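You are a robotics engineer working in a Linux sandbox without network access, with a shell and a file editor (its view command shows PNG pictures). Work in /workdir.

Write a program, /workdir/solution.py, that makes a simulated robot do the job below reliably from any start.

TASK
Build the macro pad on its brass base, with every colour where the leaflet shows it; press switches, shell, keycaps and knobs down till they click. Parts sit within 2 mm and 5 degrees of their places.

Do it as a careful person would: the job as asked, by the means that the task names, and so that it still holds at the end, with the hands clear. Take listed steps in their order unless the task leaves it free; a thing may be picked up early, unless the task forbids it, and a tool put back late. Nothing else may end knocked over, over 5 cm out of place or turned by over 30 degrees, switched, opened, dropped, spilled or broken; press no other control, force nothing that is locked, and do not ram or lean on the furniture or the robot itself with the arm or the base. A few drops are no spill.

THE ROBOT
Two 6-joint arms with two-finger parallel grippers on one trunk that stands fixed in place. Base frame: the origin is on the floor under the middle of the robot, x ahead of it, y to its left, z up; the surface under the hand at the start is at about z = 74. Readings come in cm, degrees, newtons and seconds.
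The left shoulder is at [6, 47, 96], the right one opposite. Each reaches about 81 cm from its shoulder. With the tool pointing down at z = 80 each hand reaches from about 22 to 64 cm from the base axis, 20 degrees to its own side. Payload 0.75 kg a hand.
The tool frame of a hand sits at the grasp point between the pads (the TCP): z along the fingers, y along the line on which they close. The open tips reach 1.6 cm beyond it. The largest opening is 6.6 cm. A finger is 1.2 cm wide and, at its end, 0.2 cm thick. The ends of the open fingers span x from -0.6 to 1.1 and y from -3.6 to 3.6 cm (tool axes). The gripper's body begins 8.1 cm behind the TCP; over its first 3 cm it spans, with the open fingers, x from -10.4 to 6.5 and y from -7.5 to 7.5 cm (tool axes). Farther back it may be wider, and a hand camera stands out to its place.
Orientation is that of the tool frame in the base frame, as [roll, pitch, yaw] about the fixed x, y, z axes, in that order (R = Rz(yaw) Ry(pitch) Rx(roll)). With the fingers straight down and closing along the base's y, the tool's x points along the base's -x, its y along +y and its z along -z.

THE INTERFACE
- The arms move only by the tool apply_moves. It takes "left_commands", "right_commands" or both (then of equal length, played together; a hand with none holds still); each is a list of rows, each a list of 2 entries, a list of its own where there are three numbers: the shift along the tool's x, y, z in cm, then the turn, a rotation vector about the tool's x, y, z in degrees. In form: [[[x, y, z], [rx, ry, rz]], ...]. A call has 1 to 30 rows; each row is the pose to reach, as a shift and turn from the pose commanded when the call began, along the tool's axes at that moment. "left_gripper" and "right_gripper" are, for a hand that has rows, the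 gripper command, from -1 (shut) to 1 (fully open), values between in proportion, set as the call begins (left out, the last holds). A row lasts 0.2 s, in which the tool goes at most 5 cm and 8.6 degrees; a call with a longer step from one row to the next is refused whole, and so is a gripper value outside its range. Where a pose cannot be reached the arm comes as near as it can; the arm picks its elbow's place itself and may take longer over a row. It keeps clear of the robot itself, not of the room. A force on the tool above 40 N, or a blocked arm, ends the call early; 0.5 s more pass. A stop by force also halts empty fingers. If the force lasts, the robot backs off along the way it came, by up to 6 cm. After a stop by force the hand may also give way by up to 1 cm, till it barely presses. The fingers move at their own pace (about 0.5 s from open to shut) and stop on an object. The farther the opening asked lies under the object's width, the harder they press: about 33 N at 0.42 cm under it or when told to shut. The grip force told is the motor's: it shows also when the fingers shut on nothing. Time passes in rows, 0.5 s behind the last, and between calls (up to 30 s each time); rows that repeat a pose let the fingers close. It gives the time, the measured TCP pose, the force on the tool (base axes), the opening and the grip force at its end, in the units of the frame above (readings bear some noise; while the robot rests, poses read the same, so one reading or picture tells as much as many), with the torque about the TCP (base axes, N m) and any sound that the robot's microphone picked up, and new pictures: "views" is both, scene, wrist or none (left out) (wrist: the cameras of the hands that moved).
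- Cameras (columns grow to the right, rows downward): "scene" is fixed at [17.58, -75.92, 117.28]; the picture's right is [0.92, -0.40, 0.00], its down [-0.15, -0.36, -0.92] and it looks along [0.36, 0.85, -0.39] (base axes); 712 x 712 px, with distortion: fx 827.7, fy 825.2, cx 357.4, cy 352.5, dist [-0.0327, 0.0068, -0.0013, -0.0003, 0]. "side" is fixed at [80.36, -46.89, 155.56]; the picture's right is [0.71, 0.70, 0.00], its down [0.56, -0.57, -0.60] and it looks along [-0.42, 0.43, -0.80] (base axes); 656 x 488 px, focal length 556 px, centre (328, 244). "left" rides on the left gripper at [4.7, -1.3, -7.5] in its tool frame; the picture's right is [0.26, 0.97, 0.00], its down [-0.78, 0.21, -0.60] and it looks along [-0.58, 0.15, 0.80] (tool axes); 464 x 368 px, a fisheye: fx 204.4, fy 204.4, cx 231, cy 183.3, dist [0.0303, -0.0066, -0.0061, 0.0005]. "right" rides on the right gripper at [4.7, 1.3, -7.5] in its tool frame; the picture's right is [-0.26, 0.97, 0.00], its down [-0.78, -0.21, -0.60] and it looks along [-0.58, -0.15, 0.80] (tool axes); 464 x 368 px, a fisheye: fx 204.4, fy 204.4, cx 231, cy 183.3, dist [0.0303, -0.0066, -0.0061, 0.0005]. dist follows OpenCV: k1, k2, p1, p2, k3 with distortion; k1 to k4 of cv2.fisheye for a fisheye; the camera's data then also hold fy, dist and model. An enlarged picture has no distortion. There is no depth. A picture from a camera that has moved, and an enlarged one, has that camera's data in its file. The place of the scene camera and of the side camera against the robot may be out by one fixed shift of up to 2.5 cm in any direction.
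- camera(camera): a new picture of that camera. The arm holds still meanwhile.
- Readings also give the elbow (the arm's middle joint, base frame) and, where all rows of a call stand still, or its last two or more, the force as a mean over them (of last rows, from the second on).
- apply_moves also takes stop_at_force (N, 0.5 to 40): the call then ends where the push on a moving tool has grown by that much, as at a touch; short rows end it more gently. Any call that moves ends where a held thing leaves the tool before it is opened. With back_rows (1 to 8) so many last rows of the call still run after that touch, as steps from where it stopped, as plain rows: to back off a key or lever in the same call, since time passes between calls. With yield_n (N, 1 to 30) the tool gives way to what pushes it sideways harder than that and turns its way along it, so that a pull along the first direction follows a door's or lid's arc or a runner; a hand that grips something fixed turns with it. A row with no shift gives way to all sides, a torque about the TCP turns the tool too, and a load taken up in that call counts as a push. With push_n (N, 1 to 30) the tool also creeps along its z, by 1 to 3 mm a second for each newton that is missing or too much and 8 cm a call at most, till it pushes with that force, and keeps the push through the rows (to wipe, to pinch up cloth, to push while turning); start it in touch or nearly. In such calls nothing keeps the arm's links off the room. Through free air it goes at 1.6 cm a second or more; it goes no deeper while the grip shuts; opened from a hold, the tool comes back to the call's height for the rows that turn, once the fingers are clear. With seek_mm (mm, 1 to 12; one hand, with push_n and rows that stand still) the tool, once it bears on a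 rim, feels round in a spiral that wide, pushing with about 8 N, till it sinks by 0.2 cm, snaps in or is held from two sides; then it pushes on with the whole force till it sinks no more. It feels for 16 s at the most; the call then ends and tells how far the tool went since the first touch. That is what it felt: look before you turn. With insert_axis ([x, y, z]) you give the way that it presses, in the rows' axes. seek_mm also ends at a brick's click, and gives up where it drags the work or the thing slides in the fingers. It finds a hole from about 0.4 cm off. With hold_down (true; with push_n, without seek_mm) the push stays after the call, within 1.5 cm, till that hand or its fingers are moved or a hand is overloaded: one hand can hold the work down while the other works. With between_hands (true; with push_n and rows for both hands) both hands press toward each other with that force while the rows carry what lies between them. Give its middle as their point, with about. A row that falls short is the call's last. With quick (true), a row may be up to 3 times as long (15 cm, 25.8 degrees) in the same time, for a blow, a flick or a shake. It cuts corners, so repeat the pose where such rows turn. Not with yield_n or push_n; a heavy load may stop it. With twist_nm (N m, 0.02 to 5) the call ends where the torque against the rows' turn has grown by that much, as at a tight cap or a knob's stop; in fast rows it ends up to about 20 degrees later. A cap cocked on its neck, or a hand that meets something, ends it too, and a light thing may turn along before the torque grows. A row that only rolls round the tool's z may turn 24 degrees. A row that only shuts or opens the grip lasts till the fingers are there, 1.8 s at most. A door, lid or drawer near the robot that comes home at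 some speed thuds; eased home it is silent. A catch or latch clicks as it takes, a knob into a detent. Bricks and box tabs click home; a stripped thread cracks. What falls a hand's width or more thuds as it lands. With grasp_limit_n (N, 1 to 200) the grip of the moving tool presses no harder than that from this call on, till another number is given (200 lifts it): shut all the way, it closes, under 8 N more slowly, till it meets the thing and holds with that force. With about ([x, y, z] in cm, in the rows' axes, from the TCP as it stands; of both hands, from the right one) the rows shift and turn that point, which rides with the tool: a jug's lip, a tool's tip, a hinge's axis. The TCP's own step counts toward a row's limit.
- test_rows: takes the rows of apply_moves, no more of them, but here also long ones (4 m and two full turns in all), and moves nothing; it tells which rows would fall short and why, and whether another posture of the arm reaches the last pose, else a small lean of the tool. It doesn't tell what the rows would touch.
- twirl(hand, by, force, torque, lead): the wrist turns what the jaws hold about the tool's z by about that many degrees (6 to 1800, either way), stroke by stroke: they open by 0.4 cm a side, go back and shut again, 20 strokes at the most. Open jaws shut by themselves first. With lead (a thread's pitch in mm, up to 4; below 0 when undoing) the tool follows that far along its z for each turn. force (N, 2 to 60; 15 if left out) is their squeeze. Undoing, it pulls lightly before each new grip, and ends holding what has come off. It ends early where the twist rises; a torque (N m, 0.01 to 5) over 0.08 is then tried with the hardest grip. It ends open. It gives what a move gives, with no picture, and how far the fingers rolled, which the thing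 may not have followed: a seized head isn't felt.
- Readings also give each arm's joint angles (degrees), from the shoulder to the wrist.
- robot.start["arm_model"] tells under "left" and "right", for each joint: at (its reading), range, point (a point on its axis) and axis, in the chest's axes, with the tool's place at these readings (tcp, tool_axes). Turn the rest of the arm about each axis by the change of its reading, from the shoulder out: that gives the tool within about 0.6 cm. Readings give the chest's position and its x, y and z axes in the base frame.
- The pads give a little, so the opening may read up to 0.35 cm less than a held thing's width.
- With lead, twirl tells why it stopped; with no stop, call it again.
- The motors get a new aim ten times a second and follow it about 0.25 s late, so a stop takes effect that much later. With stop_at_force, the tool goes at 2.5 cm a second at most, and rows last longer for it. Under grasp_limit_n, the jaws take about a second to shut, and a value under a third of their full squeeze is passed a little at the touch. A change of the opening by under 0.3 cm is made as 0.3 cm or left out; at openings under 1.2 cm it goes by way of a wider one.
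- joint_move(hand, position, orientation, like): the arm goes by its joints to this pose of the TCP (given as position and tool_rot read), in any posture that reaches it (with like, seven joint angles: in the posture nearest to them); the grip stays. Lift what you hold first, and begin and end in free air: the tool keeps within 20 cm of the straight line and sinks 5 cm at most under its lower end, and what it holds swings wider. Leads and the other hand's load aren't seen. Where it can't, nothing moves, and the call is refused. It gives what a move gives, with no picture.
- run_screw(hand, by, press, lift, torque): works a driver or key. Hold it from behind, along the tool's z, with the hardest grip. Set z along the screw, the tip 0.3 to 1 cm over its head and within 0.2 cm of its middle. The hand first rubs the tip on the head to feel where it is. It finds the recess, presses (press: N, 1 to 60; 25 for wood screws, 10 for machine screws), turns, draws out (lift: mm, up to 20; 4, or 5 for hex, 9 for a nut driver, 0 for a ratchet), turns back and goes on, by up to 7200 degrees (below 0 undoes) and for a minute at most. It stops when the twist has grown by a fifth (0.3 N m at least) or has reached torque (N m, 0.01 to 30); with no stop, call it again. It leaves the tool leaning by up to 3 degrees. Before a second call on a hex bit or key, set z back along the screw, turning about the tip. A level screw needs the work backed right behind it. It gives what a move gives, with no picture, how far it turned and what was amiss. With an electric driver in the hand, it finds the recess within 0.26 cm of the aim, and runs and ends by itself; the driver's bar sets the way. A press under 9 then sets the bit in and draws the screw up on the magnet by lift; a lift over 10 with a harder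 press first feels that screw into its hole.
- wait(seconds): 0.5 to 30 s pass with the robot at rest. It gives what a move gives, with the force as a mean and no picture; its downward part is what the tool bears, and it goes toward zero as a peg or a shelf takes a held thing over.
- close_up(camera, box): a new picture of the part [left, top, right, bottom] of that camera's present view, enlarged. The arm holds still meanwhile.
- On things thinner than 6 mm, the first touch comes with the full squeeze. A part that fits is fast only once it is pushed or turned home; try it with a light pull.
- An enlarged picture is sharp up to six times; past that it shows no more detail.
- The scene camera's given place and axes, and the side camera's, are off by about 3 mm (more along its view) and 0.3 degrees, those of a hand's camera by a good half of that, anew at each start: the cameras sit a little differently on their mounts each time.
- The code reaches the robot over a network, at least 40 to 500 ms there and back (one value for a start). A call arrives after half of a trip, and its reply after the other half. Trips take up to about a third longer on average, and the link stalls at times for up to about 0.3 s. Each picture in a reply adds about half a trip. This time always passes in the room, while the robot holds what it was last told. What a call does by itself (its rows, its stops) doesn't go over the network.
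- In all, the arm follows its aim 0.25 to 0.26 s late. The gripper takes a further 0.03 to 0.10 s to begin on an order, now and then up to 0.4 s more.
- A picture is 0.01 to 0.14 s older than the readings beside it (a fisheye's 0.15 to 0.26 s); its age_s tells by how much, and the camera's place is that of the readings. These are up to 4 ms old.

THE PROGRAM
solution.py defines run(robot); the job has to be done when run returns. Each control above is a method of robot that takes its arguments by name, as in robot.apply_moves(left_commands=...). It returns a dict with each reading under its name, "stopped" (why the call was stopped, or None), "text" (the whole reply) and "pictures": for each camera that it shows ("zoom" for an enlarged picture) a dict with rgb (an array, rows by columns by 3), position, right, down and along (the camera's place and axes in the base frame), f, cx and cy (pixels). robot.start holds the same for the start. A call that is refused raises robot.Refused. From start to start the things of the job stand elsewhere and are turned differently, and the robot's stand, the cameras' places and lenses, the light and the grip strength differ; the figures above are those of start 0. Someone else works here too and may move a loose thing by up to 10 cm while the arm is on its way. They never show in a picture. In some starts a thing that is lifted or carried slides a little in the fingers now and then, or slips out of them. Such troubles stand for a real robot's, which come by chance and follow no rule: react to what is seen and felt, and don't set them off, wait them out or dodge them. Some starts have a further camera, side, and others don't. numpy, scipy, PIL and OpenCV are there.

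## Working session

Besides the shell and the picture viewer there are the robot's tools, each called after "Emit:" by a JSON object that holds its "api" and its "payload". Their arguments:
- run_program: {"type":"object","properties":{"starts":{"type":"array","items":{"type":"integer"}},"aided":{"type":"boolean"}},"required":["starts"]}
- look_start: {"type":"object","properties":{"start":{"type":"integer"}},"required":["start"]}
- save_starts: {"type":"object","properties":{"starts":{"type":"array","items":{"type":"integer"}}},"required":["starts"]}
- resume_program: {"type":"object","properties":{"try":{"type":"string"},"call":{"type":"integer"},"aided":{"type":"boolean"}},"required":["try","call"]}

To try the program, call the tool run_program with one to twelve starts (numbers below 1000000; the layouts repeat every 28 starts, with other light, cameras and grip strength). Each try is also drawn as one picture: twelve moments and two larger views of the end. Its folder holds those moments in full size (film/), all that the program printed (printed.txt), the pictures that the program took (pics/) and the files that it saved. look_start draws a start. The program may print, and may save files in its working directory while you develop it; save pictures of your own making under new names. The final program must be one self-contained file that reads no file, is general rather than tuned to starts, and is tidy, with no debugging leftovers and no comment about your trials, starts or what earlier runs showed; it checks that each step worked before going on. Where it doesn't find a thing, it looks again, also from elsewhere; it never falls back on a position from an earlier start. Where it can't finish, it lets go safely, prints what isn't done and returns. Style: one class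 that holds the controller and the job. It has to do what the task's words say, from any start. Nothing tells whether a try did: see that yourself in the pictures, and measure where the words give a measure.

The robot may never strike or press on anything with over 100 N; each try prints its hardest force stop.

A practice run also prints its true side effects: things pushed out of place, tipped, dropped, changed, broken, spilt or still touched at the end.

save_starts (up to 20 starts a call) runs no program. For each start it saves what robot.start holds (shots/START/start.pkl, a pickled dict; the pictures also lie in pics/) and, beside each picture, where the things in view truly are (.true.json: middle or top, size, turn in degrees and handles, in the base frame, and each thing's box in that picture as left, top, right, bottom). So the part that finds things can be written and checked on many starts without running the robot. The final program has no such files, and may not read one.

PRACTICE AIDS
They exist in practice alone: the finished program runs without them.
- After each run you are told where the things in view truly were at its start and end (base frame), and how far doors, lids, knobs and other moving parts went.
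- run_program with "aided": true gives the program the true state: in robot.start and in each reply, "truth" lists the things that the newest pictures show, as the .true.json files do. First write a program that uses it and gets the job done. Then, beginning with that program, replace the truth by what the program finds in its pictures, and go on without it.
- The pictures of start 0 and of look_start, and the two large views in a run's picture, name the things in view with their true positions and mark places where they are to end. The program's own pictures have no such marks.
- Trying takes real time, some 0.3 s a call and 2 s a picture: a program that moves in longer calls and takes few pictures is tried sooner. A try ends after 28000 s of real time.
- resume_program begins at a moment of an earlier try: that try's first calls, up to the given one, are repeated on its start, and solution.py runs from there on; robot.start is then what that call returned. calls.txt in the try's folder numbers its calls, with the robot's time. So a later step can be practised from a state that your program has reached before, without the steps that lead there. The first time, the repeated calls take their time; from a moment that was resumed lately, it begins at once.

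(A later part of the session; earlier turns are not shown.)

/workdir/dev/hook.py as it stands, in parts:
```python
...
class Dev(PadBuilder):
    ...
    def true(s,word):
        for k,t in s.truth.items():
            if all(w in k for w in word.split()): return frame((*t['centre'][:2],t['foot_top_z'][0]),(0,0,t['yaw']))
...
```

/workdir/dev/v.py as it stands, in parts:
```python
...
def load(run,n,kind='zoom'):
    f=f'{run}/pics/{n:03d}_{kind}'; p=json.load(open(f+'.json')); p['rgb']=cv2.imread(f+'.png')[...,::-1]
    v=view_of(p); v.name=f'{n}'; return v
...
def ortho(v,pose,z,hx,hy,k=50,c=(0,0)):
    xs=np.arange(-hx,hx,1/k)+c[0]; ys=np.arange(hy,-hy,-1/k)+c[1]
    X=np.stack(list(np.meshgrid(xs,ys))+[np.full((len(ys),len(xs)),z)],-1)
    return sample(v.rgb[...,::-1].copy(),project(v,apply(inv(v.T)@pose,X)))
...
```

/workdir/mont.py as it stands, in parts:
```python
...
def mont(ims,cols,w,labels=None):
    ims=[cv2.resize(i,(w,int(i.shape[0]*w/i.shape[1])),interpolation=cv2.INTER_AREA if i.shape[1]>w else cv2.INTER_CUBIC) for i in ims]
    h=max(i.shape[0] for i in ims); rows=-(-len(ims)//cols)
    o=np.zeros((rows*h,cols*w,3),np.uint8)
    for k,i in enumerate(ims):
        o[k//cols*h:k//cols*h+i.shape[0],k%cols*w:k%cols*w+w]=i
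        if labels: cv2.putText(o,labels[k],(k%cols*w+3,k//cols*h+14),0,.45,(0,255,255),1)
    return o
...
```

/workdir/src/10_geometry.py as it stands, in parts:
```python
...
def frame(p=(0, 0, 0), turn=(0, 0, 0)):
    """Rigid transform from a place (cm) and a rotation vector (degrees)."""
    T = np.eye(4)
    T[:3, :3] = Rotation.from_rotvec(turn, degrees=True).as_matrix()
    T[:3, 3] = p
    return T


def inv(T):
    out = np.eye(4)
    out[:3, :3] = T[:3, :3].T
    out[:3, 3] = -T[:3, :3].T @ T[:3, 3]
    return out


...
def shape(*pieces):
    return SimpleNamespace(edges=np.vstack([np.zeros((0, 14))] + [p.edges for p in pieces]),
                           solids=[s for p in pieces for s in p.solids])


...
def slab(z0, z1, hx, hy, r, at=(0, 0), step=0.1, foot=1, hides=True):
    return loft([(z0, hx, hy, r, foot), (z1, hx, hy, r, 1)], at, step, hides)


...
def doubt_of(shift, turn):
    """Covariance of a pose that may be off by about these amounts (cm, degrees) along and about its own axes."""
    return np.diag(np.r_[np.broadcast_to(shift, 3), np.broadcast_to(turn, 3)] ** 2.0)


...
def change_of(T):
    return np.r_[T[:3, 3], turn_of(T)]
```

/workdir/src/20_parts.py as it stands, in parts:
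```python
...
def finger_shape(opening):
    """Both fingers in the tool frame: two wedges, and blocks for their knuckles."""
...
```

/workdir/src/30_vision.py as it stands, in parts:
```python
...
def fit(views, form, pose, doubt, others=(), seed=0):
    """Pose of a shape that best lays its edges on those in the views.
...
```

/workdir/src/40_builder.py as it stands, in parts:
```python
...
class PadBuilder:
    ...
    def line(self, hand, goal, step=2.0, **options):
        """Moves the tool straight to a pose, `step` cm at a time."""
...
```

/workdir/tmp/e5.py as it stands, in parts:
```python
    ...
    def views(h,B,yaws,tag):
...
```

```bash
cd /workdir && cat dev/hook.py tmp/lib7.py tmp/e7.py tmp/e8.py tmp/e12.py tmp/e15.py tmp/e16.py build.sh last.sh vv.sh; cat dev/v.py
```

```text
import pickle, time
np.set_printoptions(precision=2,suppress=True,linewidth=220)
def draw(v,items,others=(),k=1):
    im=cv2.resize(v.rgb[...,::-1],None,fx=k,fy=k,interpolation=cv2.INTER_CUBIC)
    for i,(form,pose) in enumerate(items):
        s=seen_edges(v,form,pose,list(others)+[it for j,it in enumerate(items) if j!=i],4.0)
        for p in s.pixels: cv2.circle(im,tuple(np.round(((p+.5)*k-.5)*16).astype(int)),14,[(0,0,255),(255,0,255),(255,255,0)][i%3],-1,cv2.LINE_AA,4)
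    return im
def p6(T): return np.r_[T[:3,3],turn_of(T@frame(turn=(0,0,-yaw_of(T))))[:2],yaw_of(T)]
class Dev(PadBuilder):
    def __init__(s,robot):
        s.n=0; s.truth={}; s.shots=0; s.t=0; s.log=[]; s.what=''
        super().__init__(robot); s.note(robot.start)
    def note(s,r):
        for t in r.get('truth') or []: s.truth[t['name']]=t
        s.t=r.get('t',s.t)
    def call(s,control,**k):
        r=super().call(control,**k); s.n+=1; s.note(r)
        if 'left_position' in r: s.log.append((s.n,control,[(x.joints,x.force,x.tool,x.command) for x in s.hands]))
        for line in r['text'].split('\n'):
            if any(w in line for w in ('sound','heard','click','thud')): print('   SOUND',s.n,line[:200])
        return r
    def true(s,word):
        for k,t in s.truth.items():
            if all(w in k for w in word.split()): return frame((*t['centre'][:2],t['foot_top_z'][0]),(0,0,t['yaw']))
    def tr(s,word):
        for k,t in s.truth.items():
            if all(w in k for w in word.split()): return (t['centre'],t['foot_top_z'],t['yaw'],t['tilt'])
    def show(s,tag,views,items,others=()):
        for v in views:
            s.shots+=1; cv2.imwrite(f'v{s.shots:03d}_{tag}.jpg',draw(v,items,others),[cv2.IMWRITE_JPEG_QUALITY,92])
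    def picture(s,hand,box=None):
        v=super().picture(hand,box); s.pics=getattr(s,'pics',0)+1; v.index=s.pics; return v
    def best_fit(s,views,form,pose,doubt,others,good):
        t=time.process_time(); f=super().best_fit(views,form,pose,doubt,others,good); s.shots+=1
        if views:
            ims=[cv2.resize(draw(v,[(form,f.pose)],others),(464,464)) for v in views]; cv2.imwrite(f'v{s.shots:03d}_m.jpg',np.hstack(ims),[cv2.IMWRITE_JPEG_QUALITY,90])
            pickle.dump(dict(views=[{k:x for k,x in vars(v).items() if k not in('rgb','slopes','half')} for v in views],form=form,pose=pose,doubt=doubt,others=others,found=f,name=s.what),open(f'f{s.shots:03d}.pkl','wb'))
        print(f'  [{s.n}] v{s.shots} {s.what}',p6(f.pose),'d',gap(pose,f.pose),f'{f.score:.2f} n{f.count} {time.process_time()-t:.1f}s'); return f
    def measure(s,hand,thing,*a,**k):
        s.what=thing.name; return super().measure(hand,thing,*a,**k)
    def measure_held(s,hand,*a,**k):
        s.what='held '+hand.held.name; return super().measure_held(hand,*a,**k)
    def rel(s,word):
        for c in ('left','right','scene'): s.call('camera',camera=c)
        a,b=s.true('base'),s.true(word); print('TRUE',word,p6(inv(a)@b)[[0,1,2,5]],'tilt',s.tr(word)[3],'base',p6(a)[[0,1,5]])
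    def creep(s,*a,**k):
        super().creep(*a,**k)
        if getattr(s,'tell',None): s.tell()
    def keep(s,tag):
        s.tell=None
        d={k:v for k,v in vars(s).items() if k!='robot'}
        for x in s.hands: x.eye.slopes=None
        pickle.dump(d,open(f'state_{tag}.pkl','wb')); print(f'== {tag}: call {s.n} t {s.t:.0f}')
def resumed(robot,path):
    b=Dev.__new__(Dev); vars(b).update(pickle.load(open('/workdir/runs/'+path+'.pkl','rb'))); b.robot=robot; b.snaps=0; b.read(robot.start); b.pics=0
    for x in b.hands: x.rest=getattr(x,'rest',np.zeros(6))
    new=things_of_the_job()
    for n,t in b.things.items():
        for k,v in vars(new.get(n,t)).items():
            if k not in('pose',) and not(n=='base' and k=='form') and (k in ('form','seat','width','tips','entry','good') or not hasattr(t,k)): setattr(t,k,v)
    return b
def grasp(t,turn): return frame((0,0,t.tips),(0,0,turn))@DOWN@frame(-TIP)
FLAT=doubt_of((.5,.5,.02),(.05,.05,2))
def pick(b,h,t,turn,F,spare=1.2):
    top=t.form.edges[:,2].max()
    G=t.pose@grasp(t,turn); b.travel(h,shifted(G,(0,0,top-t.tips+2.5)),opening=min(t.width+spare,6.6)); b.measure(h,t)
    G=t.pose@grasp(t,turn); b.lower(h,G,top-t.tips+.6,.2); b.measure(h,t)
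    G=t.pose@grasp(t,turn); b.lower(h,G); e=gap(G,b.where(h))
    b.fingers(h,0,grasp_limit_n=F); print('grip',h.opening,h.force,e[:3],gap(G,b.where(h))[:3])
    if h.opening<t.width-.5: raise Trouble('missed')
    h.held,h.grip=t,inv(b.where(h))@t.pose; b.line(h,shifted(b.where(h),(0,0,3)),.7); b.measure_held(h,doubt_of(.12,1.5))
def state(b,h,t): return f"{change_of(inv(b.pad.pose@t.seat)@b.where(h)@h.grip)} {h.force} {h.opening}"
def put(b,h,t,off,end=0,err=(0,0,0),loud=9):
    goal=lambda: b.pad.pose@t.seat@frame(err)@inv(h.grip)
    b.travel(h,shifted(goal(),(0,0,t.entry+2.5))@frame(off)); b.measure_held(h,doubt_of(.08,1)); b.measure(h,b.pad)
    b.line(h,shifted(goal(),(0,0,t.entry+1.5)),.6); b.measure(h,b.pad)
    b.tell=lambda: print('   ',state(b,h,t)) if b.where(h)[2,3]-goal()[2,3]<loud else 0
    b.lower(h,goal(),t.entry+.1,.04); b.lower(h,goal(),end,.2,.5); b.tell=None
def press(b,h,t,forces=(8,14,20,26)):
    n=b.snaps
    for F in forces:
        b.bear(h,F); print('F',F,state(b,h,t))
        if b.snaps>n: break
def release(b,h,t,up=3):
    b.relax(h); b.fingers(h,t.width+.9); h.held=None; b.line(h,shifted(b.where(h),(0,0,up)),.7)
def tap(b,h,t,top,at=(0,0),turn=0):
    g=frame((*at,top),(0,0,turn))@DOWN@frame(-TIP); h.grip=inv(g); G=b.pad.pose@t.seat@g
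    b.fingers(h,0,grasp_limit_n=200); z=b.lower(h,G,.45); z=b.lower(h,G,0,.2); print('touch',state(b,h,t)); press(b,h,t); b.relax(h); b.line(h,shifted(b.where(h),(0,0,3)),.7)
def done(b,t): b.rel(t.name); b.pad.form=shape(b.pad.form,moved(t.form,t.seat)); b.keep(t.name.replace(' ','_'))
def setup(b):
    L,R=b.hands
    b.jump(L,upright((32,30,90),90)); b.jump(R,upright((30,-25,90),-90))
    for h in b.hands:
        b.fingers(h,3.); f=b.find_fingers(h); b.fingers(h,6.6)
    for n,t in b.things.items(): b.suppose(t,b.true(n),FLAT)
def run(robot):
    b=Dev(robot); L,R=b.hands; setup(b); base=b.pad
    for p,yaw in ((0,3,10),90),((0,0,6),90):
        b.travel(L,upright(base.pose[:3,3]+p,yaw)); b.measure(L,base)
    G=base.pose@grasp(base,180); b.line(L,shifted(G,(0,0,1)),1); b.line(L,G,.4); b.fingers(L,0)
    for p in (33,15,74.05),(28,-2,74.05):
        b.line(L,frame(p,(0,0,-90))@grasp(base,180),1.,learn=0)
    b.relax(L)
    P=b.where(L)@inv(grasp(base,180)); b.suppose(base,frame((*P[:2,3],74),(0,0,yaw_of(P))),FLAT); b.fingers(L,6.6); b.lift(L,80); b.measure(L,base); print(L.error)
    b.keep('base')
    t=b.things['board']; pick(b,L,t,180); put(b,L,t,(0,-4,0)); press(b,L,t,(6,)); release(b,L,t); b.measure(L,base); b.keep('board')
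    t=b.things['plate']; pick(b,L,t,180); b.keep('plate_held'); put(b,L,t,(0,-4,0)); press(b,L,t,(6,12)); release(b,L,t); b.measure(L,base)
    b.travel(L,upright((40,25,88),90)); b.keep('plate')
def run(robot):
    b=resumed(robot,'021_start9/state_plate'); L,R=b.hands; base=b.pad
    P=b.true('key tray'); g=frame((0,-8.6,.7))@DOWN@frame(-TIP)
    b.travel(R,shifted(P@g,(0,0,6)),opening=3.5); b.picture(R); b.line(R,P@g,.8); b.fingers(R,0); print('rim',R.opening,R.force)
    b.line(R,frame((43.5,-20.5,74.05),(0,0,-90))@g,.8,learn=0); print(R.force); b.relax(R); b.fingers(R,3.5); b.lift(R); b.picture(R); b.call('camera',camera='scene')
    print(b.tr('key tray'))
    for n,t in b.things.items():
        if t.kind in('switch','keycap','knob'): b.suppose(t,b.true(n),FLAT)
    for t in b.things.values():
        if t.kind=='switch': t.pose[2,3]=75.2
    b.keep('hauled')
    t=b.things['teal switch']; pick(b,R,t,0); b.keep('teal_held'); put(b,R,t,(0,-2,0),end=.1); press(b,R,t); release(b,R,t); b.measure(R,base); b.keep('teal')
def run(robot):
    b=resumed(robot,'023_start9/state_purple'); L,R=b.hands; base=b.pad
    try:
        for n in ('pink','white'):
            t=b.things[n+' switch']; pick(b,R,t,0,15); put(b,R,t,(0,-2,0),.2,loud=9 if n=='pink' else 1.2); release(b,R,t,2.5); tap(b,R,t,1.52); done(b,t)
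        b.travel(R,upright((30,-25,88),-90))
        t=b.things['shell']; b.suppose(t,t.pose,doubt_of(.3,2)); pick(b,L,t,180,200,1.4); b.keep('shell_held'); put(b,L,t,(0,-4,0),0); press(b,L,t); release(b,L,t); done(b,t); b.measure(L,base)
    finally: b.keep('end')
def run(robot):
    b=resumed(robot,'026_start9/state_shell'); L,R=b.hands; base=b.pad
    base.form=shape(base_shape(),*[moved(t.form,t.seat) for t in b.things.values() if t.kind in('board','plate','switch','shell')])
    try:
        b.travel(L,upright((40,25,88),90))
        for n,err in (('red keycap',(0,0,0)),('yellow keycap',(0,.15,0)),('gold knob',(0,0,0))):
            t=b.things[n]; b.loosen(t,doubt_of((.3,.3,0),(0,0,2))); pick(b,R,t,0,20 if t.kind=='keycap' else 200); b.keep('held_'+n[:3]); put(b,R,t,(0,-2,0),0,err,loud=1.5); press(b,R,t); release(b,R,t); done(b,t)
    finally: b.keep('end')
def lookout(b,h,p,d=30):
    for lean in (10,20,30,40):
        T=frame(turn=(0,0,180))@frame(turn=(0,lean,0))@DOWN
        ray=T[:3,:3]@[-np.sin(np.radians(10)),0,np.cos(np.radians(10))]
        T[:3,3]=np.array([*p,TABLE])-d*ray-T[:3,:3]@h.mount[:3,3]
        if b.posture(h,T) is not None and b.posture(h,T)[2]>25: return T
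def run(robot):
    b=Dev(robot); L,R=b.hands; V=[]
    for h,ps in ((R,((50,-4),(52,-22),(38,-25))),(L,((50,8),(56,30),(38,28)))):
        for k,p in enumerate(ps):
            T=lookout(b,h,p)
            if k==0 and h is R: b.jump(L,upright((35,35,98),180))
            b.jump(h,T) if k==0 else b.swing(h,T)
            v=b.picture(h); V.append(dict(vars(v),hand=h.name,p=p,opening=h.opening))
            if k==1: v=b.picture(h,(117,0,347,230)); V.append(dict(vars(v),hand=h.name,p=p,opening=h.opening))
    b.call('camera',camera='scene')
    pickle.dump((V,b.truth),open('views.pkl','wb'))
#!/bin/bash
# build.sh [extra files] -> solution.py
cd /workdir; cat src/[0-3]*.py "$@" > solution.py; python3 -m py_compile solution.py
#!/bin/bash
# last.sh [tail n] : prints of the newest run
d=$(ls -d /workdir/runs/* | tail -1); tail -n ${1:-60} $d/printed.txt | cut -c1-230
#!/usr/bin/env python3
# vv.sh cols width n1 n2 ... : montage of overlay pictures of the newest run (or $RUN)
import sys,os,glob,cv2
sys.path.insert(0,'/workdir'); from mont import mont
d=os.environ.get('RUN') or sorted(glob.glob('/workdir/runs/*'))[-1]; ims=[];lab=[]
for n in sys.argv[3:]:
    for f in glob.glob(f'{d}/v{int(n):03d}_*'):
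        im=cv2.imread(f); w=im.shape[0]
        for k in range(max(1,im.shape[1]//w)): ims.append(im[:,k*w:(k+1)*w]); lab.append(n)
cv2.imwrite('/workdir/tmp/a.png',mont(ims,int(sys.argv[1]),int(sys.argv[2]),lab))
import glob,json,os,sys,pickle,time
sys.path.insert(0,'/workdir')
for _f in sorted(glob.glob('/workdir/src/[0-3]*.py')): exec(compile(open(_f).read(),_f,'exec'))
from mont import mont
np.set_printoptions(precision=2,suppress=True,linewidth=200)
def load(run,n,kind='zoom'):
    f=f'{run}/pics/{n:03d}_{kind}'; p=json.load(open(f+'.json')); p['rgb']=cv2.imread(f+'.png')[...,::-1]
    v=view_of(p); v.name=f'{n}'; return v
def draw(v,items,others=(),k=2,crop=None):
    im=cv2.resize(v.rgb[...,::-1],None,fx=k,fy=k,interpolation=cv2.INTER_CUBIC); allp=[]
    for i,(form,pose) in enumerate(items):
        s=seen_edges(v,form,pose,list(others)+[it for j,it in enumerate(items) if j!=i],3.0)
        for p in s.pixels: cv2.circle(im,tuple(np.round(((p+.5)*k-.5)*16).astype(int)),12,[(0,0,255),(255,0,255),(255,255,0)][i%3],-1,cv2.LINE_AA,4)
        allp.append(s.pixels)
    allp=np.vstack(allp)
    if crop is not None and len(allp):
        c=(allp.min(0)+allp.max(0))/2*k; w=int(((allp.max(0)-allp.min(0)).max()/2+crop)*k)
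        im=cv2.getRectSubPix(im,(2*w,2*w),tuple(np.round(c)+.5))
    return im
def ortho(v,pose,z,hx,hy,k=50,c=(0,0)):
    xs=np.arange(-hx,hx,1/k)+c[0]; ys=np.arange(hy,-hy,-1/k)+c[1]
    X=np.stack(list(np.meshgrid(xs,ys))+[np.full((len(ys),len(xs)),z)],-1)
    return sample(v.rgb[...,::-1].copy(),project(v,apply(inv(v.T)@pose,X)))
def bundle(make,th,sd,groups,iters=8,reach=5,show=True,blur0=2.5):
    """make(th dict, tag)->form ; groups: list of dict(views=[(view,tag,others)], pose, doubt)"""
    th=dict(th); keys=list(sd); th0=np.array([th[k] for k in keys]); n=len(keys)
    for g in groups: g.setdefault('guess',g['pose'])
    for it in range(iters):
        cache={}
        def forms(tag):
            if tag not in cache:
                f0=make(th,tag); D=[]
                for k in keys:
                    for eps in (2e-5,-2e-5):
                        f1=make({**th,k:th[k]+eps},tag)
                        if f1.edges.shape==f0.edges.shape: break
                    D.append((f1.edges[:,:3]-f0.edges[:,:3])/eps if f1.edges.shape==f0.edges.shape else 0*f0.edges[:,:3])
                cache[tag]=(f0,np.stack(D,-1))
            return cache[tag]
        N=n+6*len(groups); H=np.zeros((N,N)); b=np.zeros(N); sc=[]
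        w=1/np.array([sd[k] for k in keys])**2; H[:n,:n]=np.diag(w); b[:n]=w*(th0-[th[k] for k in keys])
        blur=max(.8,blur0*.75**it)
        for gi,g in enumerate(groups):
            sl=slice(n+6*gi,n+6*gi+6); B=np.linalg.inv(g['doubt']); back=inv(g['pose'])@g['guess']
            H[sl,sl]+=B; b[sl]+=B@np.r_[back[:3,3],turn_of(back)]; ss=[]
            for v,tag,others in g['views']:
                f0,D=forms(tag); s=seen_edges(v,f0,g['pose'],others,3.)
                if not len(s.rows): continue
                pl,st=edge_peaks(v,s,int(reach+2*blur),4); like=st*np.exp(-.5*(pl/blur)**2); sh=like/(like.sum(1,keepdims=True)+.15)
                aim=(sh*pl).sum(1)/(sh.sum(1)+1e-9); pull=sh.sum(1)*s.weight
                A=np.zeros((len(aim),N)); A[:,sl]=s.move; A[:,:n]=np.einsum('ni,nik->nk',s.move[:,:3],D[s.rows])
                H+=(A.T*pull)@A; b+=A.T@(pull*aim); ss.append(like.max(1))
            sc.append(np.concatenate(ss).mean() if ss else 0)
        d=np.linalg.solve(H,b)
        for i,k in enumerate(keys): th[k]+=d[i]
        for gi,g in enumerate(groups): g['pose']=g['pose']@frame(d[n+6*gi:n+6*gi+3],d[n+6*gi+3:n+6*gi+6])
    S=np.sqrt(np.diag(np.linalg.inv(H)))
    if show: print({k:(round(float(th[k]),3),round(float(S[i]),3)) for i,k in enumerate(keys)}); print('scores',np.array(sc))
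    return th
def logof(run):
    L=pickle.load(open(run+'/log.pkl','rb')); files={}
    for f in sorted(glob.glob(run+'/pics/*.json')):
        if 'true' in f: continue
        kind=f.split('_')[-1][:-5]; files.setdefault(kind,[]).append(int(os.path.basename(f).split('_')[0]))
    return L,files
def zooms(run):
    L,files=logof(run); out={}; ids=iter(files['zoom']); r=L[0][2]
    for name,k,rr,cmd in L:
        if 'left_position' in rr: r=rr
        if name=='close_up': out[next(ids)]=(k['camera'],r)
    return out
```

```bash
cd /workdir && ls runs | tail -15; ls shots/0 shots/0/pics; cat mont.py; python3 -c "
import pickle
v,t=pickle.load(open('runs/030_start112/views.pkl','rb'))
for x in v: print(x['hand'],x['p'],x['rgb'].shape,x['f'],x['model'])
for k in t: print(k,t[k])
"
```

```text
025_start9
026_start9
027_start9
028_start9
029_start9
030_start112
030_start113
030_start114
030_start117
030_start119
030_start121
030_start122
030_start126
030_start136
030_start138
shots/0:
pics
start.pkl

shots/0/pics:
000_left.json
000_left.png
000_left.true.json
000_right.json
000_right.png
000_right.true.json
000_scene.json
000_scene.png
000_scene.true.json
000_side.json
000_side.png
000_side.true.json
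#!/usr/bin/env python3
"""mont.py out cols width files..."""
import sys,cv2,numpy as np,os
def mont(ims,cols,w,labels=None):
    ims=[cv2.resize(i,(w,int(i.shape[0]*w/i.shape[1])),interpolation=cv2.INTER_AREA if i.shape[1]>w else cv2.INTER_CUBIC) for i in ims]
    h=max(i.shape[0] for i in ims); rows=-(-len(ims)//cols)
    o=np.zeros((rows*h,cols*w,3),np.uint8)
    for k,i in enumerate(ims):
        o[k//cols*h:k//cols*h+i.shape[0],k%cols*w:k%cols*w+w]=i
        if labels: cv2.putText(o,labels[k],(k%cols*w+3,k//cols*h+14),0,.45,(0,255,255),1)
    return o
if __name__=='__main__':
    fs=[f for f in sys.argv[4:] if os.path.exists(f)]
    if os.path.exists(sys.argv[1]): os.remove(sys.argv[1])
    cv2.imwrite(sys.argv[1],mont([cv2.imread(f) for f in fs],int(sys.argv[2]),int(sys.argv[3]),[os.path.basename(f)[:-4] for f in fs]))
right (50, -4) (368, 464, 3) [204.4 204.4] fisheye
right (52, -22) (368, 464, 3) [204.4 204.4] fisheye
right (52, -22) (464, 464, 3) [256.3 256.3] None
right (38, -25) (368, 464, 3) [204.4 204.4] fisheye
left (50, 8) (368, 464, 3) [204.4 204.4] fisheye
left (56, 30) (368, 464, 3) [204.4 204.4] fisheye
left (56, 30) (464, 464, 3) [256.3 256.3] None
left (38, 28) (368, 464, 3) [204.4 204.4] fisheye
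green pad board {'name': 'green pad board', 'centre': [55.0, 26.5, 76.4], 'size': [17.2, 4.2, 2.4], 'yaw': -90.0, 'tilt': 0, 'foot_top_z': [75.2, 77.5]}
silver pad plate {'name': 'silver pad plate', 'centre': [63.1, 26.5, 75.4], 'size': [17.2, 4.2, 0.5], 'yaw': -90.0, 'tilt': 0, 'foot_top_z': [75.2, 75.7]}
cream pad shell {'name': 'cream pad shell', 'centre': [43.0, 28.6, 76.2], 'size': [18.2, 5.2, 1.6], 'yaw': 95.0, 'tilt': 3, 'foot_top_z': [75.2, 77.1]}
teal pad switch {'name': 'teal pad switch', 'centre': [55.8, -31.2, 75.8], 'size': [1.6, 1.6, 1.8], 'yaw': -90.0, 'tilt': 0, 'foot_top_z': [74.9, 76.7]}
orange pad switch {'name': 'orange pad switch', 'centre': [55.8, -18.6, 75.8], 'size': [1.6, 1.6, 1.8], 'yaw': -90.0, 'tilt': 0, 'foot_top_z': [74.9, 76.7]}
purple pad switch {'name': 'purple pad switch', 'centre': [55.8, -35.4, 75.8], 'size': [1.6, 1.6, 1.8], 'yaw': -90.0, 'tilt': 0, 'foot_top_z': [74.9, 76.7]}
pink pad switch {'name': 'pink pad switch', 'centre': [55.8, -22.8, 75.8], 'size': [1.6, 1.6, 1.8], 'yaw': -90.0, 'tilt': 0, 'foot_top_z': [74.9, 76.7]}
white pad switch {'name': 'white pad switch', 'centre': [55.8, -27.0, 75.8], 'size': [1.6, 1.6, 1.8], 'yaw': -90.0, 'tilt': 0, 'foot_top_z': [74.9, 76.7]}
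red pad keycap {'name': 'red pad keycap', 'centre': [50.8, -22.6, 75.0], 'size': [1.8, 1.8, 1.2], 'yaw': -90.0, 'tilt': 0, 'foot_top_z': [74.4, 75.5]}
yellow pad keycap {'name': 'yellow pad keycap', 'centre': [50.8, -35.8, 75.0], 'size': [1.8, 1.8, 1.2], 'yaw': -90.0, 'tilt': 0, 'foot_top_z': [74.4, 75.5]}
green pad keycap {'name': 'green pad keycap', 'centre': [50.8, -27.0, 75.0], 'size': [1.8, 1.8, 1.2], 'yaw': -90.0, 'tilt': 0, 'foot_top_z': [74.4, 75.5]}
blue pad keycap {'name': 'blue pad keycap', 'centre': [50.8, -18.2, 75.0], 'size': [1.8, 1.8, 1.2], 'yaw': -90.0, 'tilt': 0, 'foot_top_z': [74.4, 75.5]}
grey pad keycap {'name': 'grey pad keycap', 'centre': [50.8, -31.4, 75.0], 'size': [1.8, 1.8, 1.2], 'yaw': -90.0, 'tilt': 0, 'foot_top_z': [74.4, 75.5]}
gold pad knob {'name': 'gold pad knob', 'centre': [45.8, -30.5, 75.1], 'size': [1.9, 1.9, 1.5], 'yaw': -90.0, 'tilt': 0, 'foot_top_z': [74.4, 75.9]}
silver pad knob {'name': 'silver pad knob', 'centre': [45.8, -23.5, 75.1], 'size': [1.9, 1.9, 1.5], 'yaw': -90.0, 'tilt': 0, 'foot_top_z': [74.4, 75.9]}
brass pad base {'name': 'brass pad base', 'centre': [49.0, 0.0, 75.1], 'size': [18.2, 5.2, 2.2], 'yaw': -90.0, 'tilt': 0, 'foot_top_z': [74.0, 76.2]}
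yellow duster {'name': 'yellow duster', 'centre': [49.3, 50.7, 76.7], 'corners': [[36.7, 53.1, 75.9], [38.2, 50.1, 79.2], [58.2, 46.2, 75.5], [60.8, 50.3, 74.5]], 'top_z': 80.4, 'own_corners': [[51.0, 46.5, 74.5], [60.8, 50.3, 74.5], [53.3, 44.2, 74.5], [38.0, 51.3, 74.1]], 'lies_open': 0.25}
black key parts tray {'name': 'black key parts tray', 'centre': [50.8, -27.0, 74.7], 'size': [23.5, 17.5, 1.4], 'yaw': -90.0, 'tilt': 0, 'foot_top_z': [74.0, 75.4]}
black case parts tray {'name': 'black case parts tray', 'centre': [55.0, 26.5, 74.7], 'size': [23.5, 25.5, 1.4], 'yaw': -90.0, 'tilt': 0, 'foot_top_z': [74.0, 75.4]}
```

```bash
cd /workdir && cat > tmp/m1.py <<'E'
import pickle,cv2,sys
sys.path.insert(0,'.')
from mont import mont
ims=[]
for s in sys.argv[1:]:
    v,t=pickle.load(open(f'runs/030_start{s}/views.pkl','rb'))
    ims+=[x['rgb'][...,::-1] for x in v]
cv2.imwrite('tmp/a.png',mont(ims,4,464))
E
python3 tmp/m1.py 112
```

```text
(no output)
```

View /workdir/tmp/a.png

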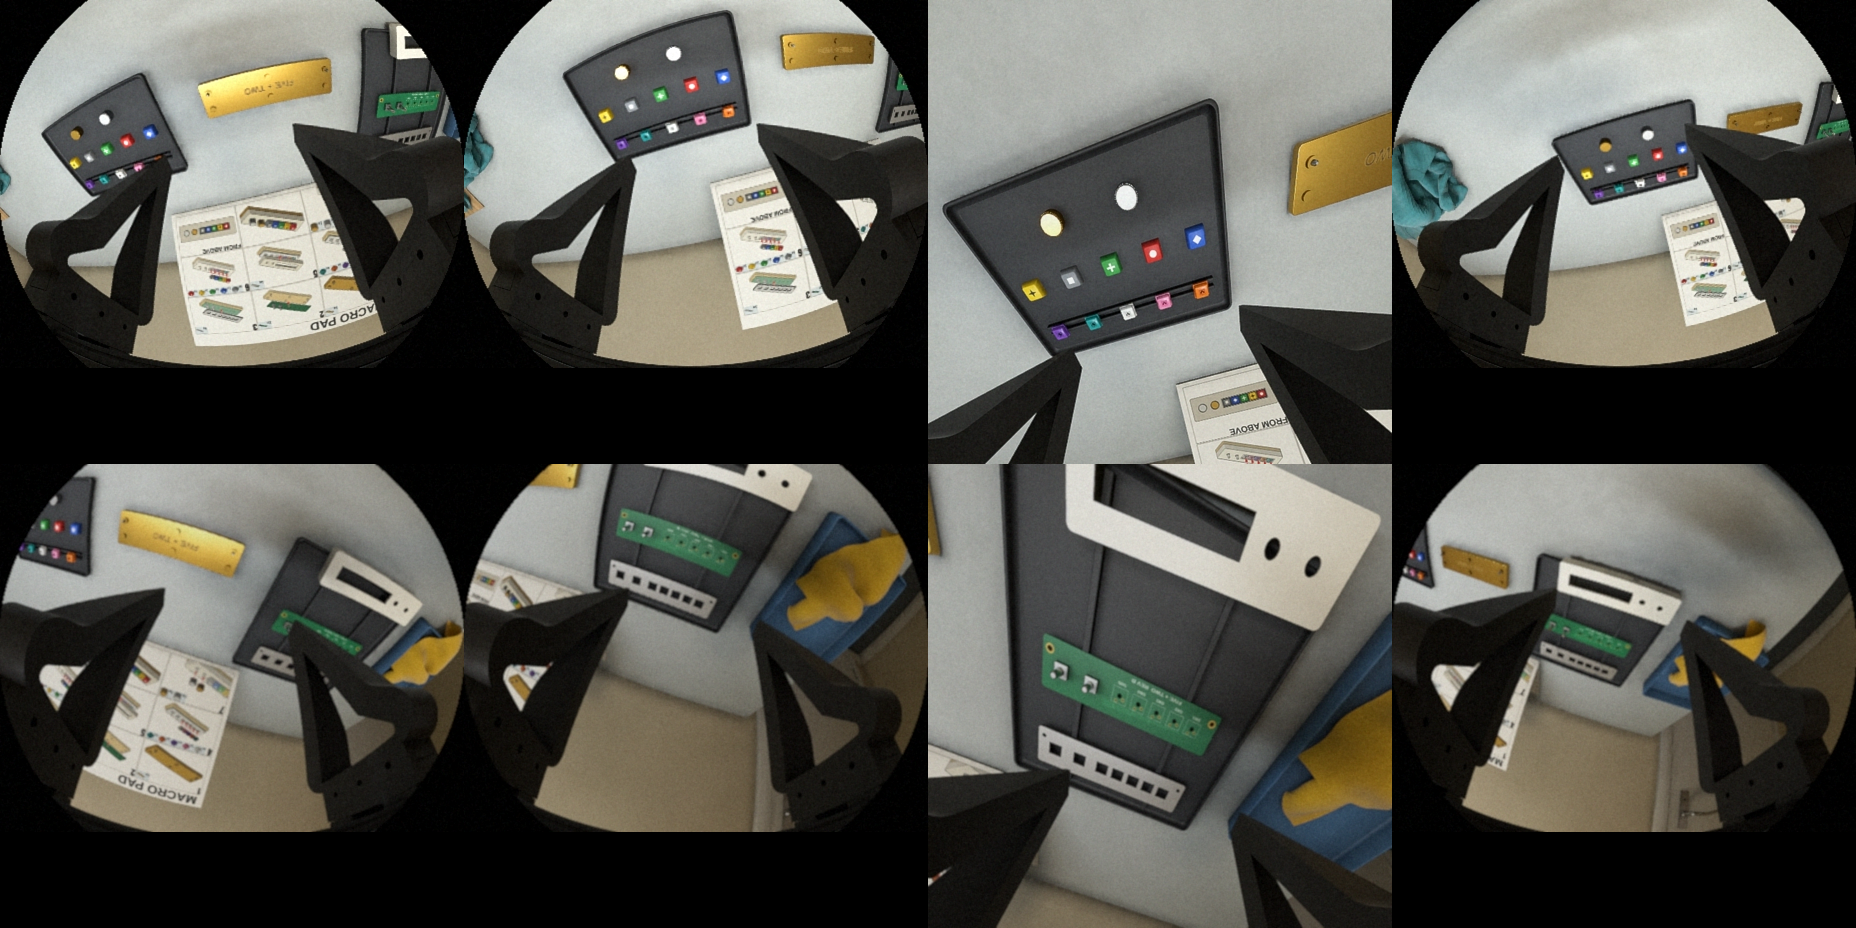

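```bash
cd /workdir && cat > tmp/m2.py <<'E'
import sys; sys.path.insert(0,'dev')
from v import *
t=json.load(open('shots/0/pics/000_scene.true.json'))
print([x['name'] for x in (t if isinstance(t,list) else t['things'])])
for s in range(28):
    names=set()
    for c in ('scene','left','right','side'):
        f=f'shots/{s}/pics/000_{c}.true.json'
        if os.path.exists(f):
            t=json.load(open(f)); t=t if isinstance(t,list) else t['things']
            for x in t:
                if 'pad' not in x['name'] and 'tray' not in x['name']: names.add((x['name'],tuple(x.get('centre',[])),tuple(x.get('size',[]))))
    print(s,names)
E
python3 tmp/m2.py; python3 mont.py tmp/a.png 2 712 shots/0/pics/000_scene.png shots/5/pics/000_scene.png
```

```text
['green pad board', 'silver pad plate', 'cream pad shell', 'teal pad switch', 'orange pad switch', 'purple pad switch', 'pink pad switch', 'white pad switch', 'red pad keycap', 'yellow pad keycap', 'green pad keycap', 'blue pad keycap', 'grey pad keycap', 'gold pad knob', 'silver pad knob', 'black key parts tray']
0 set()
1 set()
2 set()
3 set()
4 set()
5 set()
6 set()
7 set()
8 set()
9 set()
10 set()
11 set()
12 set()
13 set()
14 set()
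15 set()
16 set()
17 set()
18 set()
19 set()
20 set()
21 set()
22 set()
23 set()
24 set()
25 set()
26 set()
27 set()
```

View /workdir/tmp/a.png

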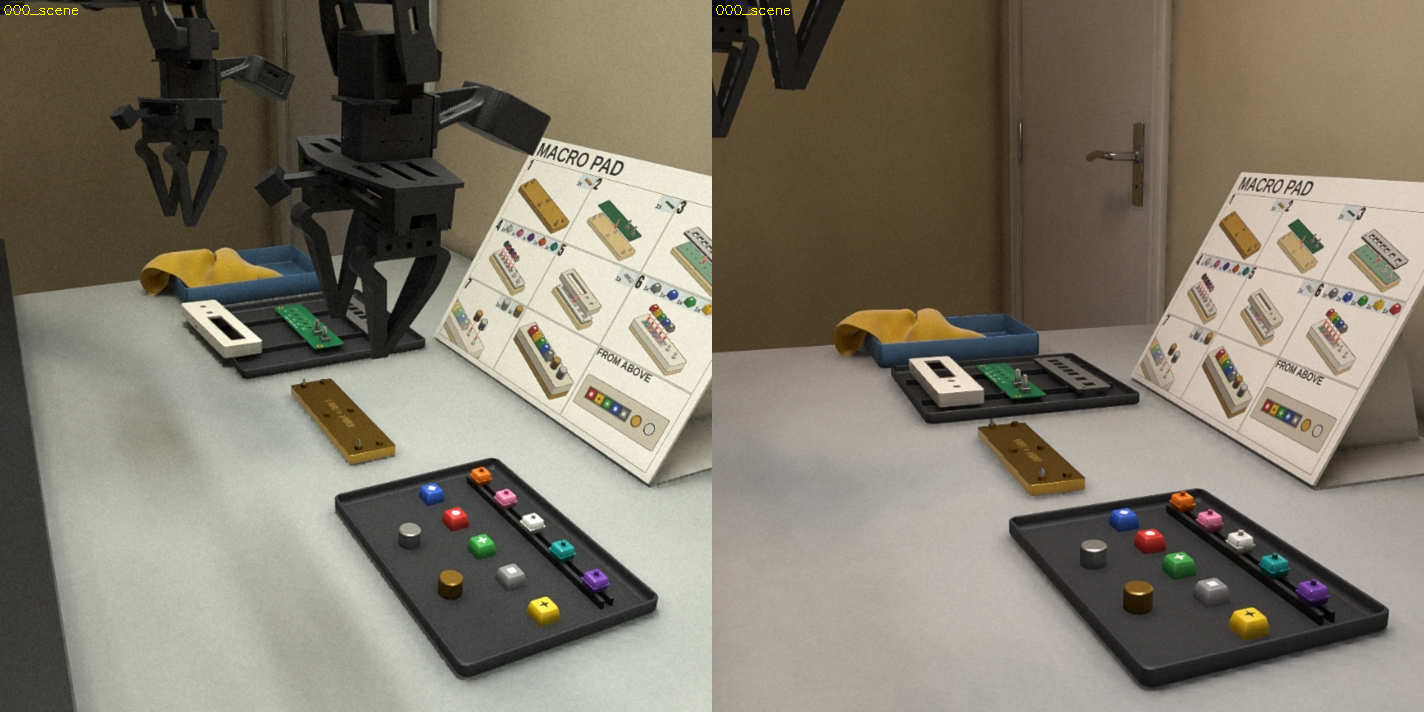

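```bash
cd /workdir && cat > tmp/m3.py <<'E'
import sys; sys.path.insert(0,'dev')
from v import *
ref=cv2.imread('shots/5/pics/000_scene.png'); sift=cv2.SIFT_create(0,3,0.02)
def feat(im,mask=None):
    g=cv2.resize(cv2.cvtColor(im,cv2.COLOR_BGR2GRAY),None,fx=2,fy=2,interpolation=cv2.INTER_CUBIC)
    k,d=sift.detectAndCompute(g,None if mask is None else cv2.resize(mask,None,fx=2,fy=2)); return np.array([p.pt for p in k])/2,d
m=np.zeros(ref.shape[:2],np.uint8); cv2.fillPoly(m,[np.array([[530,172],[711,182],[711,350],[610,480],[418,380]])],255)
k0,d0=feat(ref,m)
# panel quads in ref
Q4=np.float32([[478,243],[545,256],[505,322],[450,305]]); QA=np.float32([[606,355],[690,380],[625,465],[560,428]])
ims=[];lab=[]
for s in range(28):
    im=cv2.imread(f'shots/{s}/pics/000_scene.png'); k,d=feat(im)
    ms=[a for a,b in cv2.BFMatcher().knnMatch(d0,d,2) if a.distance<.8*b.distance]
    H,inl=cv2.findHomography(k0[[a.queryIdx for a in ms]],k[[a.trainIdx for a in ms]],cv2.RANSAC,2)
    row=[]
    for Q in Q4,QA:
        G=cv2.getPerspectiveTransform(np.float32([[0,0],[130,0],[130,130],[0,130]]),Q)
        row.append(cv2.warpPerspective(im,H@G,(130,130),flags=cv2.WARP_INVERSE_MAP|cv2.INTER_CUBIC))
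    ims.append(np.hstack(row)); lab.append(f'{s}')
cv2.imwrite('tmp/a.png',mont(ims,7,260,lab))
E
python3 tmp/m3.py
```

```text
(no output)
```

View /workdir/tmp/a.png

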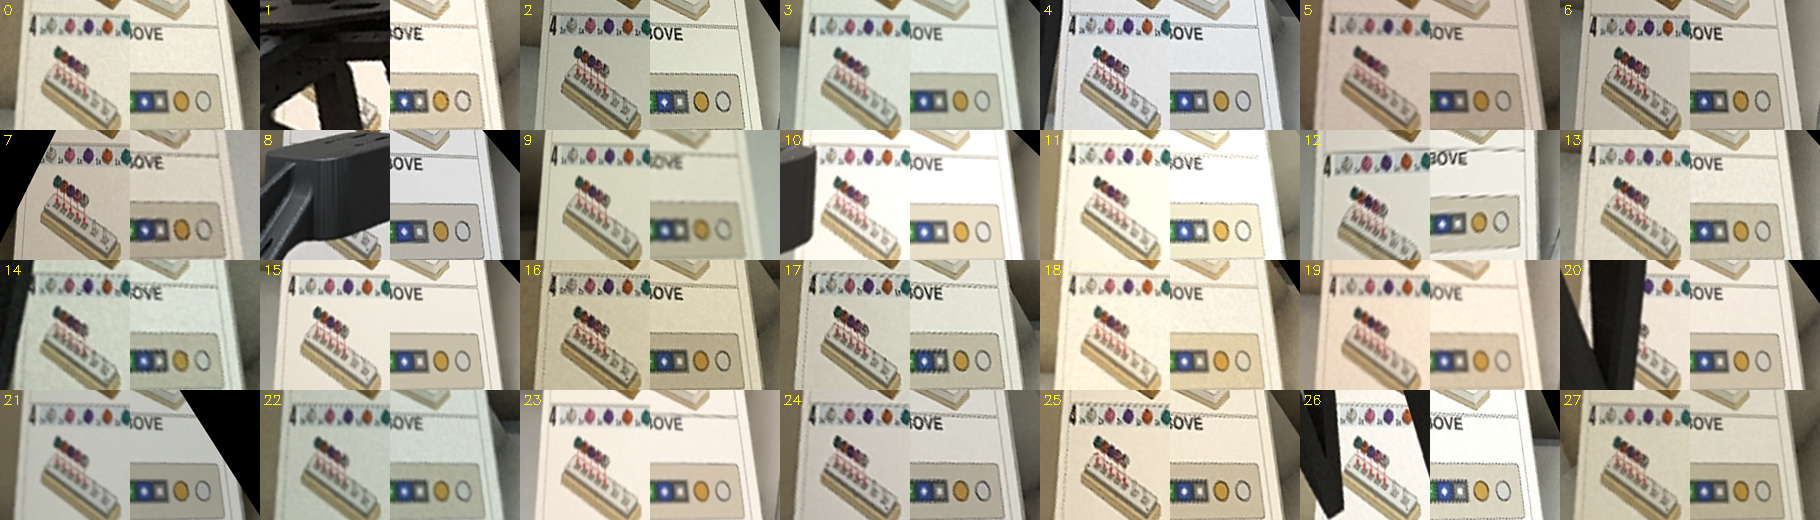

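```bash
cd /workdir
cat > tmp/m4.py <<'E'
import sys; sys.path.insert(0,'dev')
from v import *
def tp(t): return frame((*t['centre'][:2],t['foot_top_z'][0]),(0,0,t['yaw']))
def tray(hx,hy): return shape(slab(0,1.4,hx,hy,.6,step=.3))
ims=[]
for s in (113,117,119,122):
    V,t=pickle.load(open(f'runs/030_start{s}/views.pkl','rb'))
    print(s,[(k,x.get('centre'),x.get('size'),x.get('corners'),x.get('top_z')) for k,x in t.items() if 'pad' not in k and 'tray' not in k], t['brass pad base']['centre'])
    for k,n,hy in ((2,'black key parts tray',8.75),(6,'black case parts tray',12.75)):
        v=SimpleNamespace(**V[k]); v.slopes=None
        f=max((fit([v],tray(11.75,hy),tp(t[n]),doubt_of((1.5,1.5,.5),2.5),[(finger_shape(v.opening),v.tool)],i) for i in range(4)),key=lambda f:f.score)
        print(f.score,change_of(inv(tp(t[n]))@f.pose))
        im=ortho(v,f.pose,1.3,14,14,16); im=np.clip(255*(im/255.)**.6,0,255).astype(np.uint8)
        for g in range(-12,13,4): cv2.line(im,(int((g+14)*16),0),(int((g+14)*16),10),(0,0,255)); cv2.line(im,(0,int((g+14)*16)),(10,int((g+14)*16)),(0,0,255))
        ims.append(im)
cv2.imwrite('tmp/a.png',mont(ims,4,448))
E
python3 tmp/m4.py
```

```text
113 [('yellow duster', [49.3, 50.6, 76.7], None, [[36.7, 53.1, 75.9], [38.2, 50.1, 79.2], [58.2, 46.2, 75.5], [60.8, 50.3, 74.5]], 80.4)] [49.0, 0.0, 75.1]
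0.900789664345401 [-0.41  0.67 -0.42  0.74  0.24  2.48]
0.7815001788013073 [-0.99 -0.68 -0.69 -3.3   1.09  2.26]
117 [] [54.0, 5.0, 75.1]
0.8893050948300688 [ 0.9   1.27 -0.02  2.4  -3.2   1.27]
0.8364860760873006 [ 0.62  0.16 -0.45  0.42  0.87 -5.92]
119 [] [49.0, 10.0, 75.1]
0.9044562943511919 [ 0.01 -1.47 -0.85 -4.59  1.19  1.92]
0.7644010182771402 [-0.69 -0.98 -0.32 -1.94  0.37  1.98]
122 [('yellow duster', [49.3, 45.6, 76.7], None, [[36.7, 48.1, 75.9], [38.2, 45.1, 79.2], [58.2, 41.2, 75.5], [60.8, 45.3, 74.5]], 80.4)] [49.0, -5.0, 75.1]
0.9059053155468337 [ 0.28  0.91  0.42  1.66 -1.67  0.46]
0.801334786612709 [ 0.68 -0.24  0.12  1.3  -1.43 -1.58]
```

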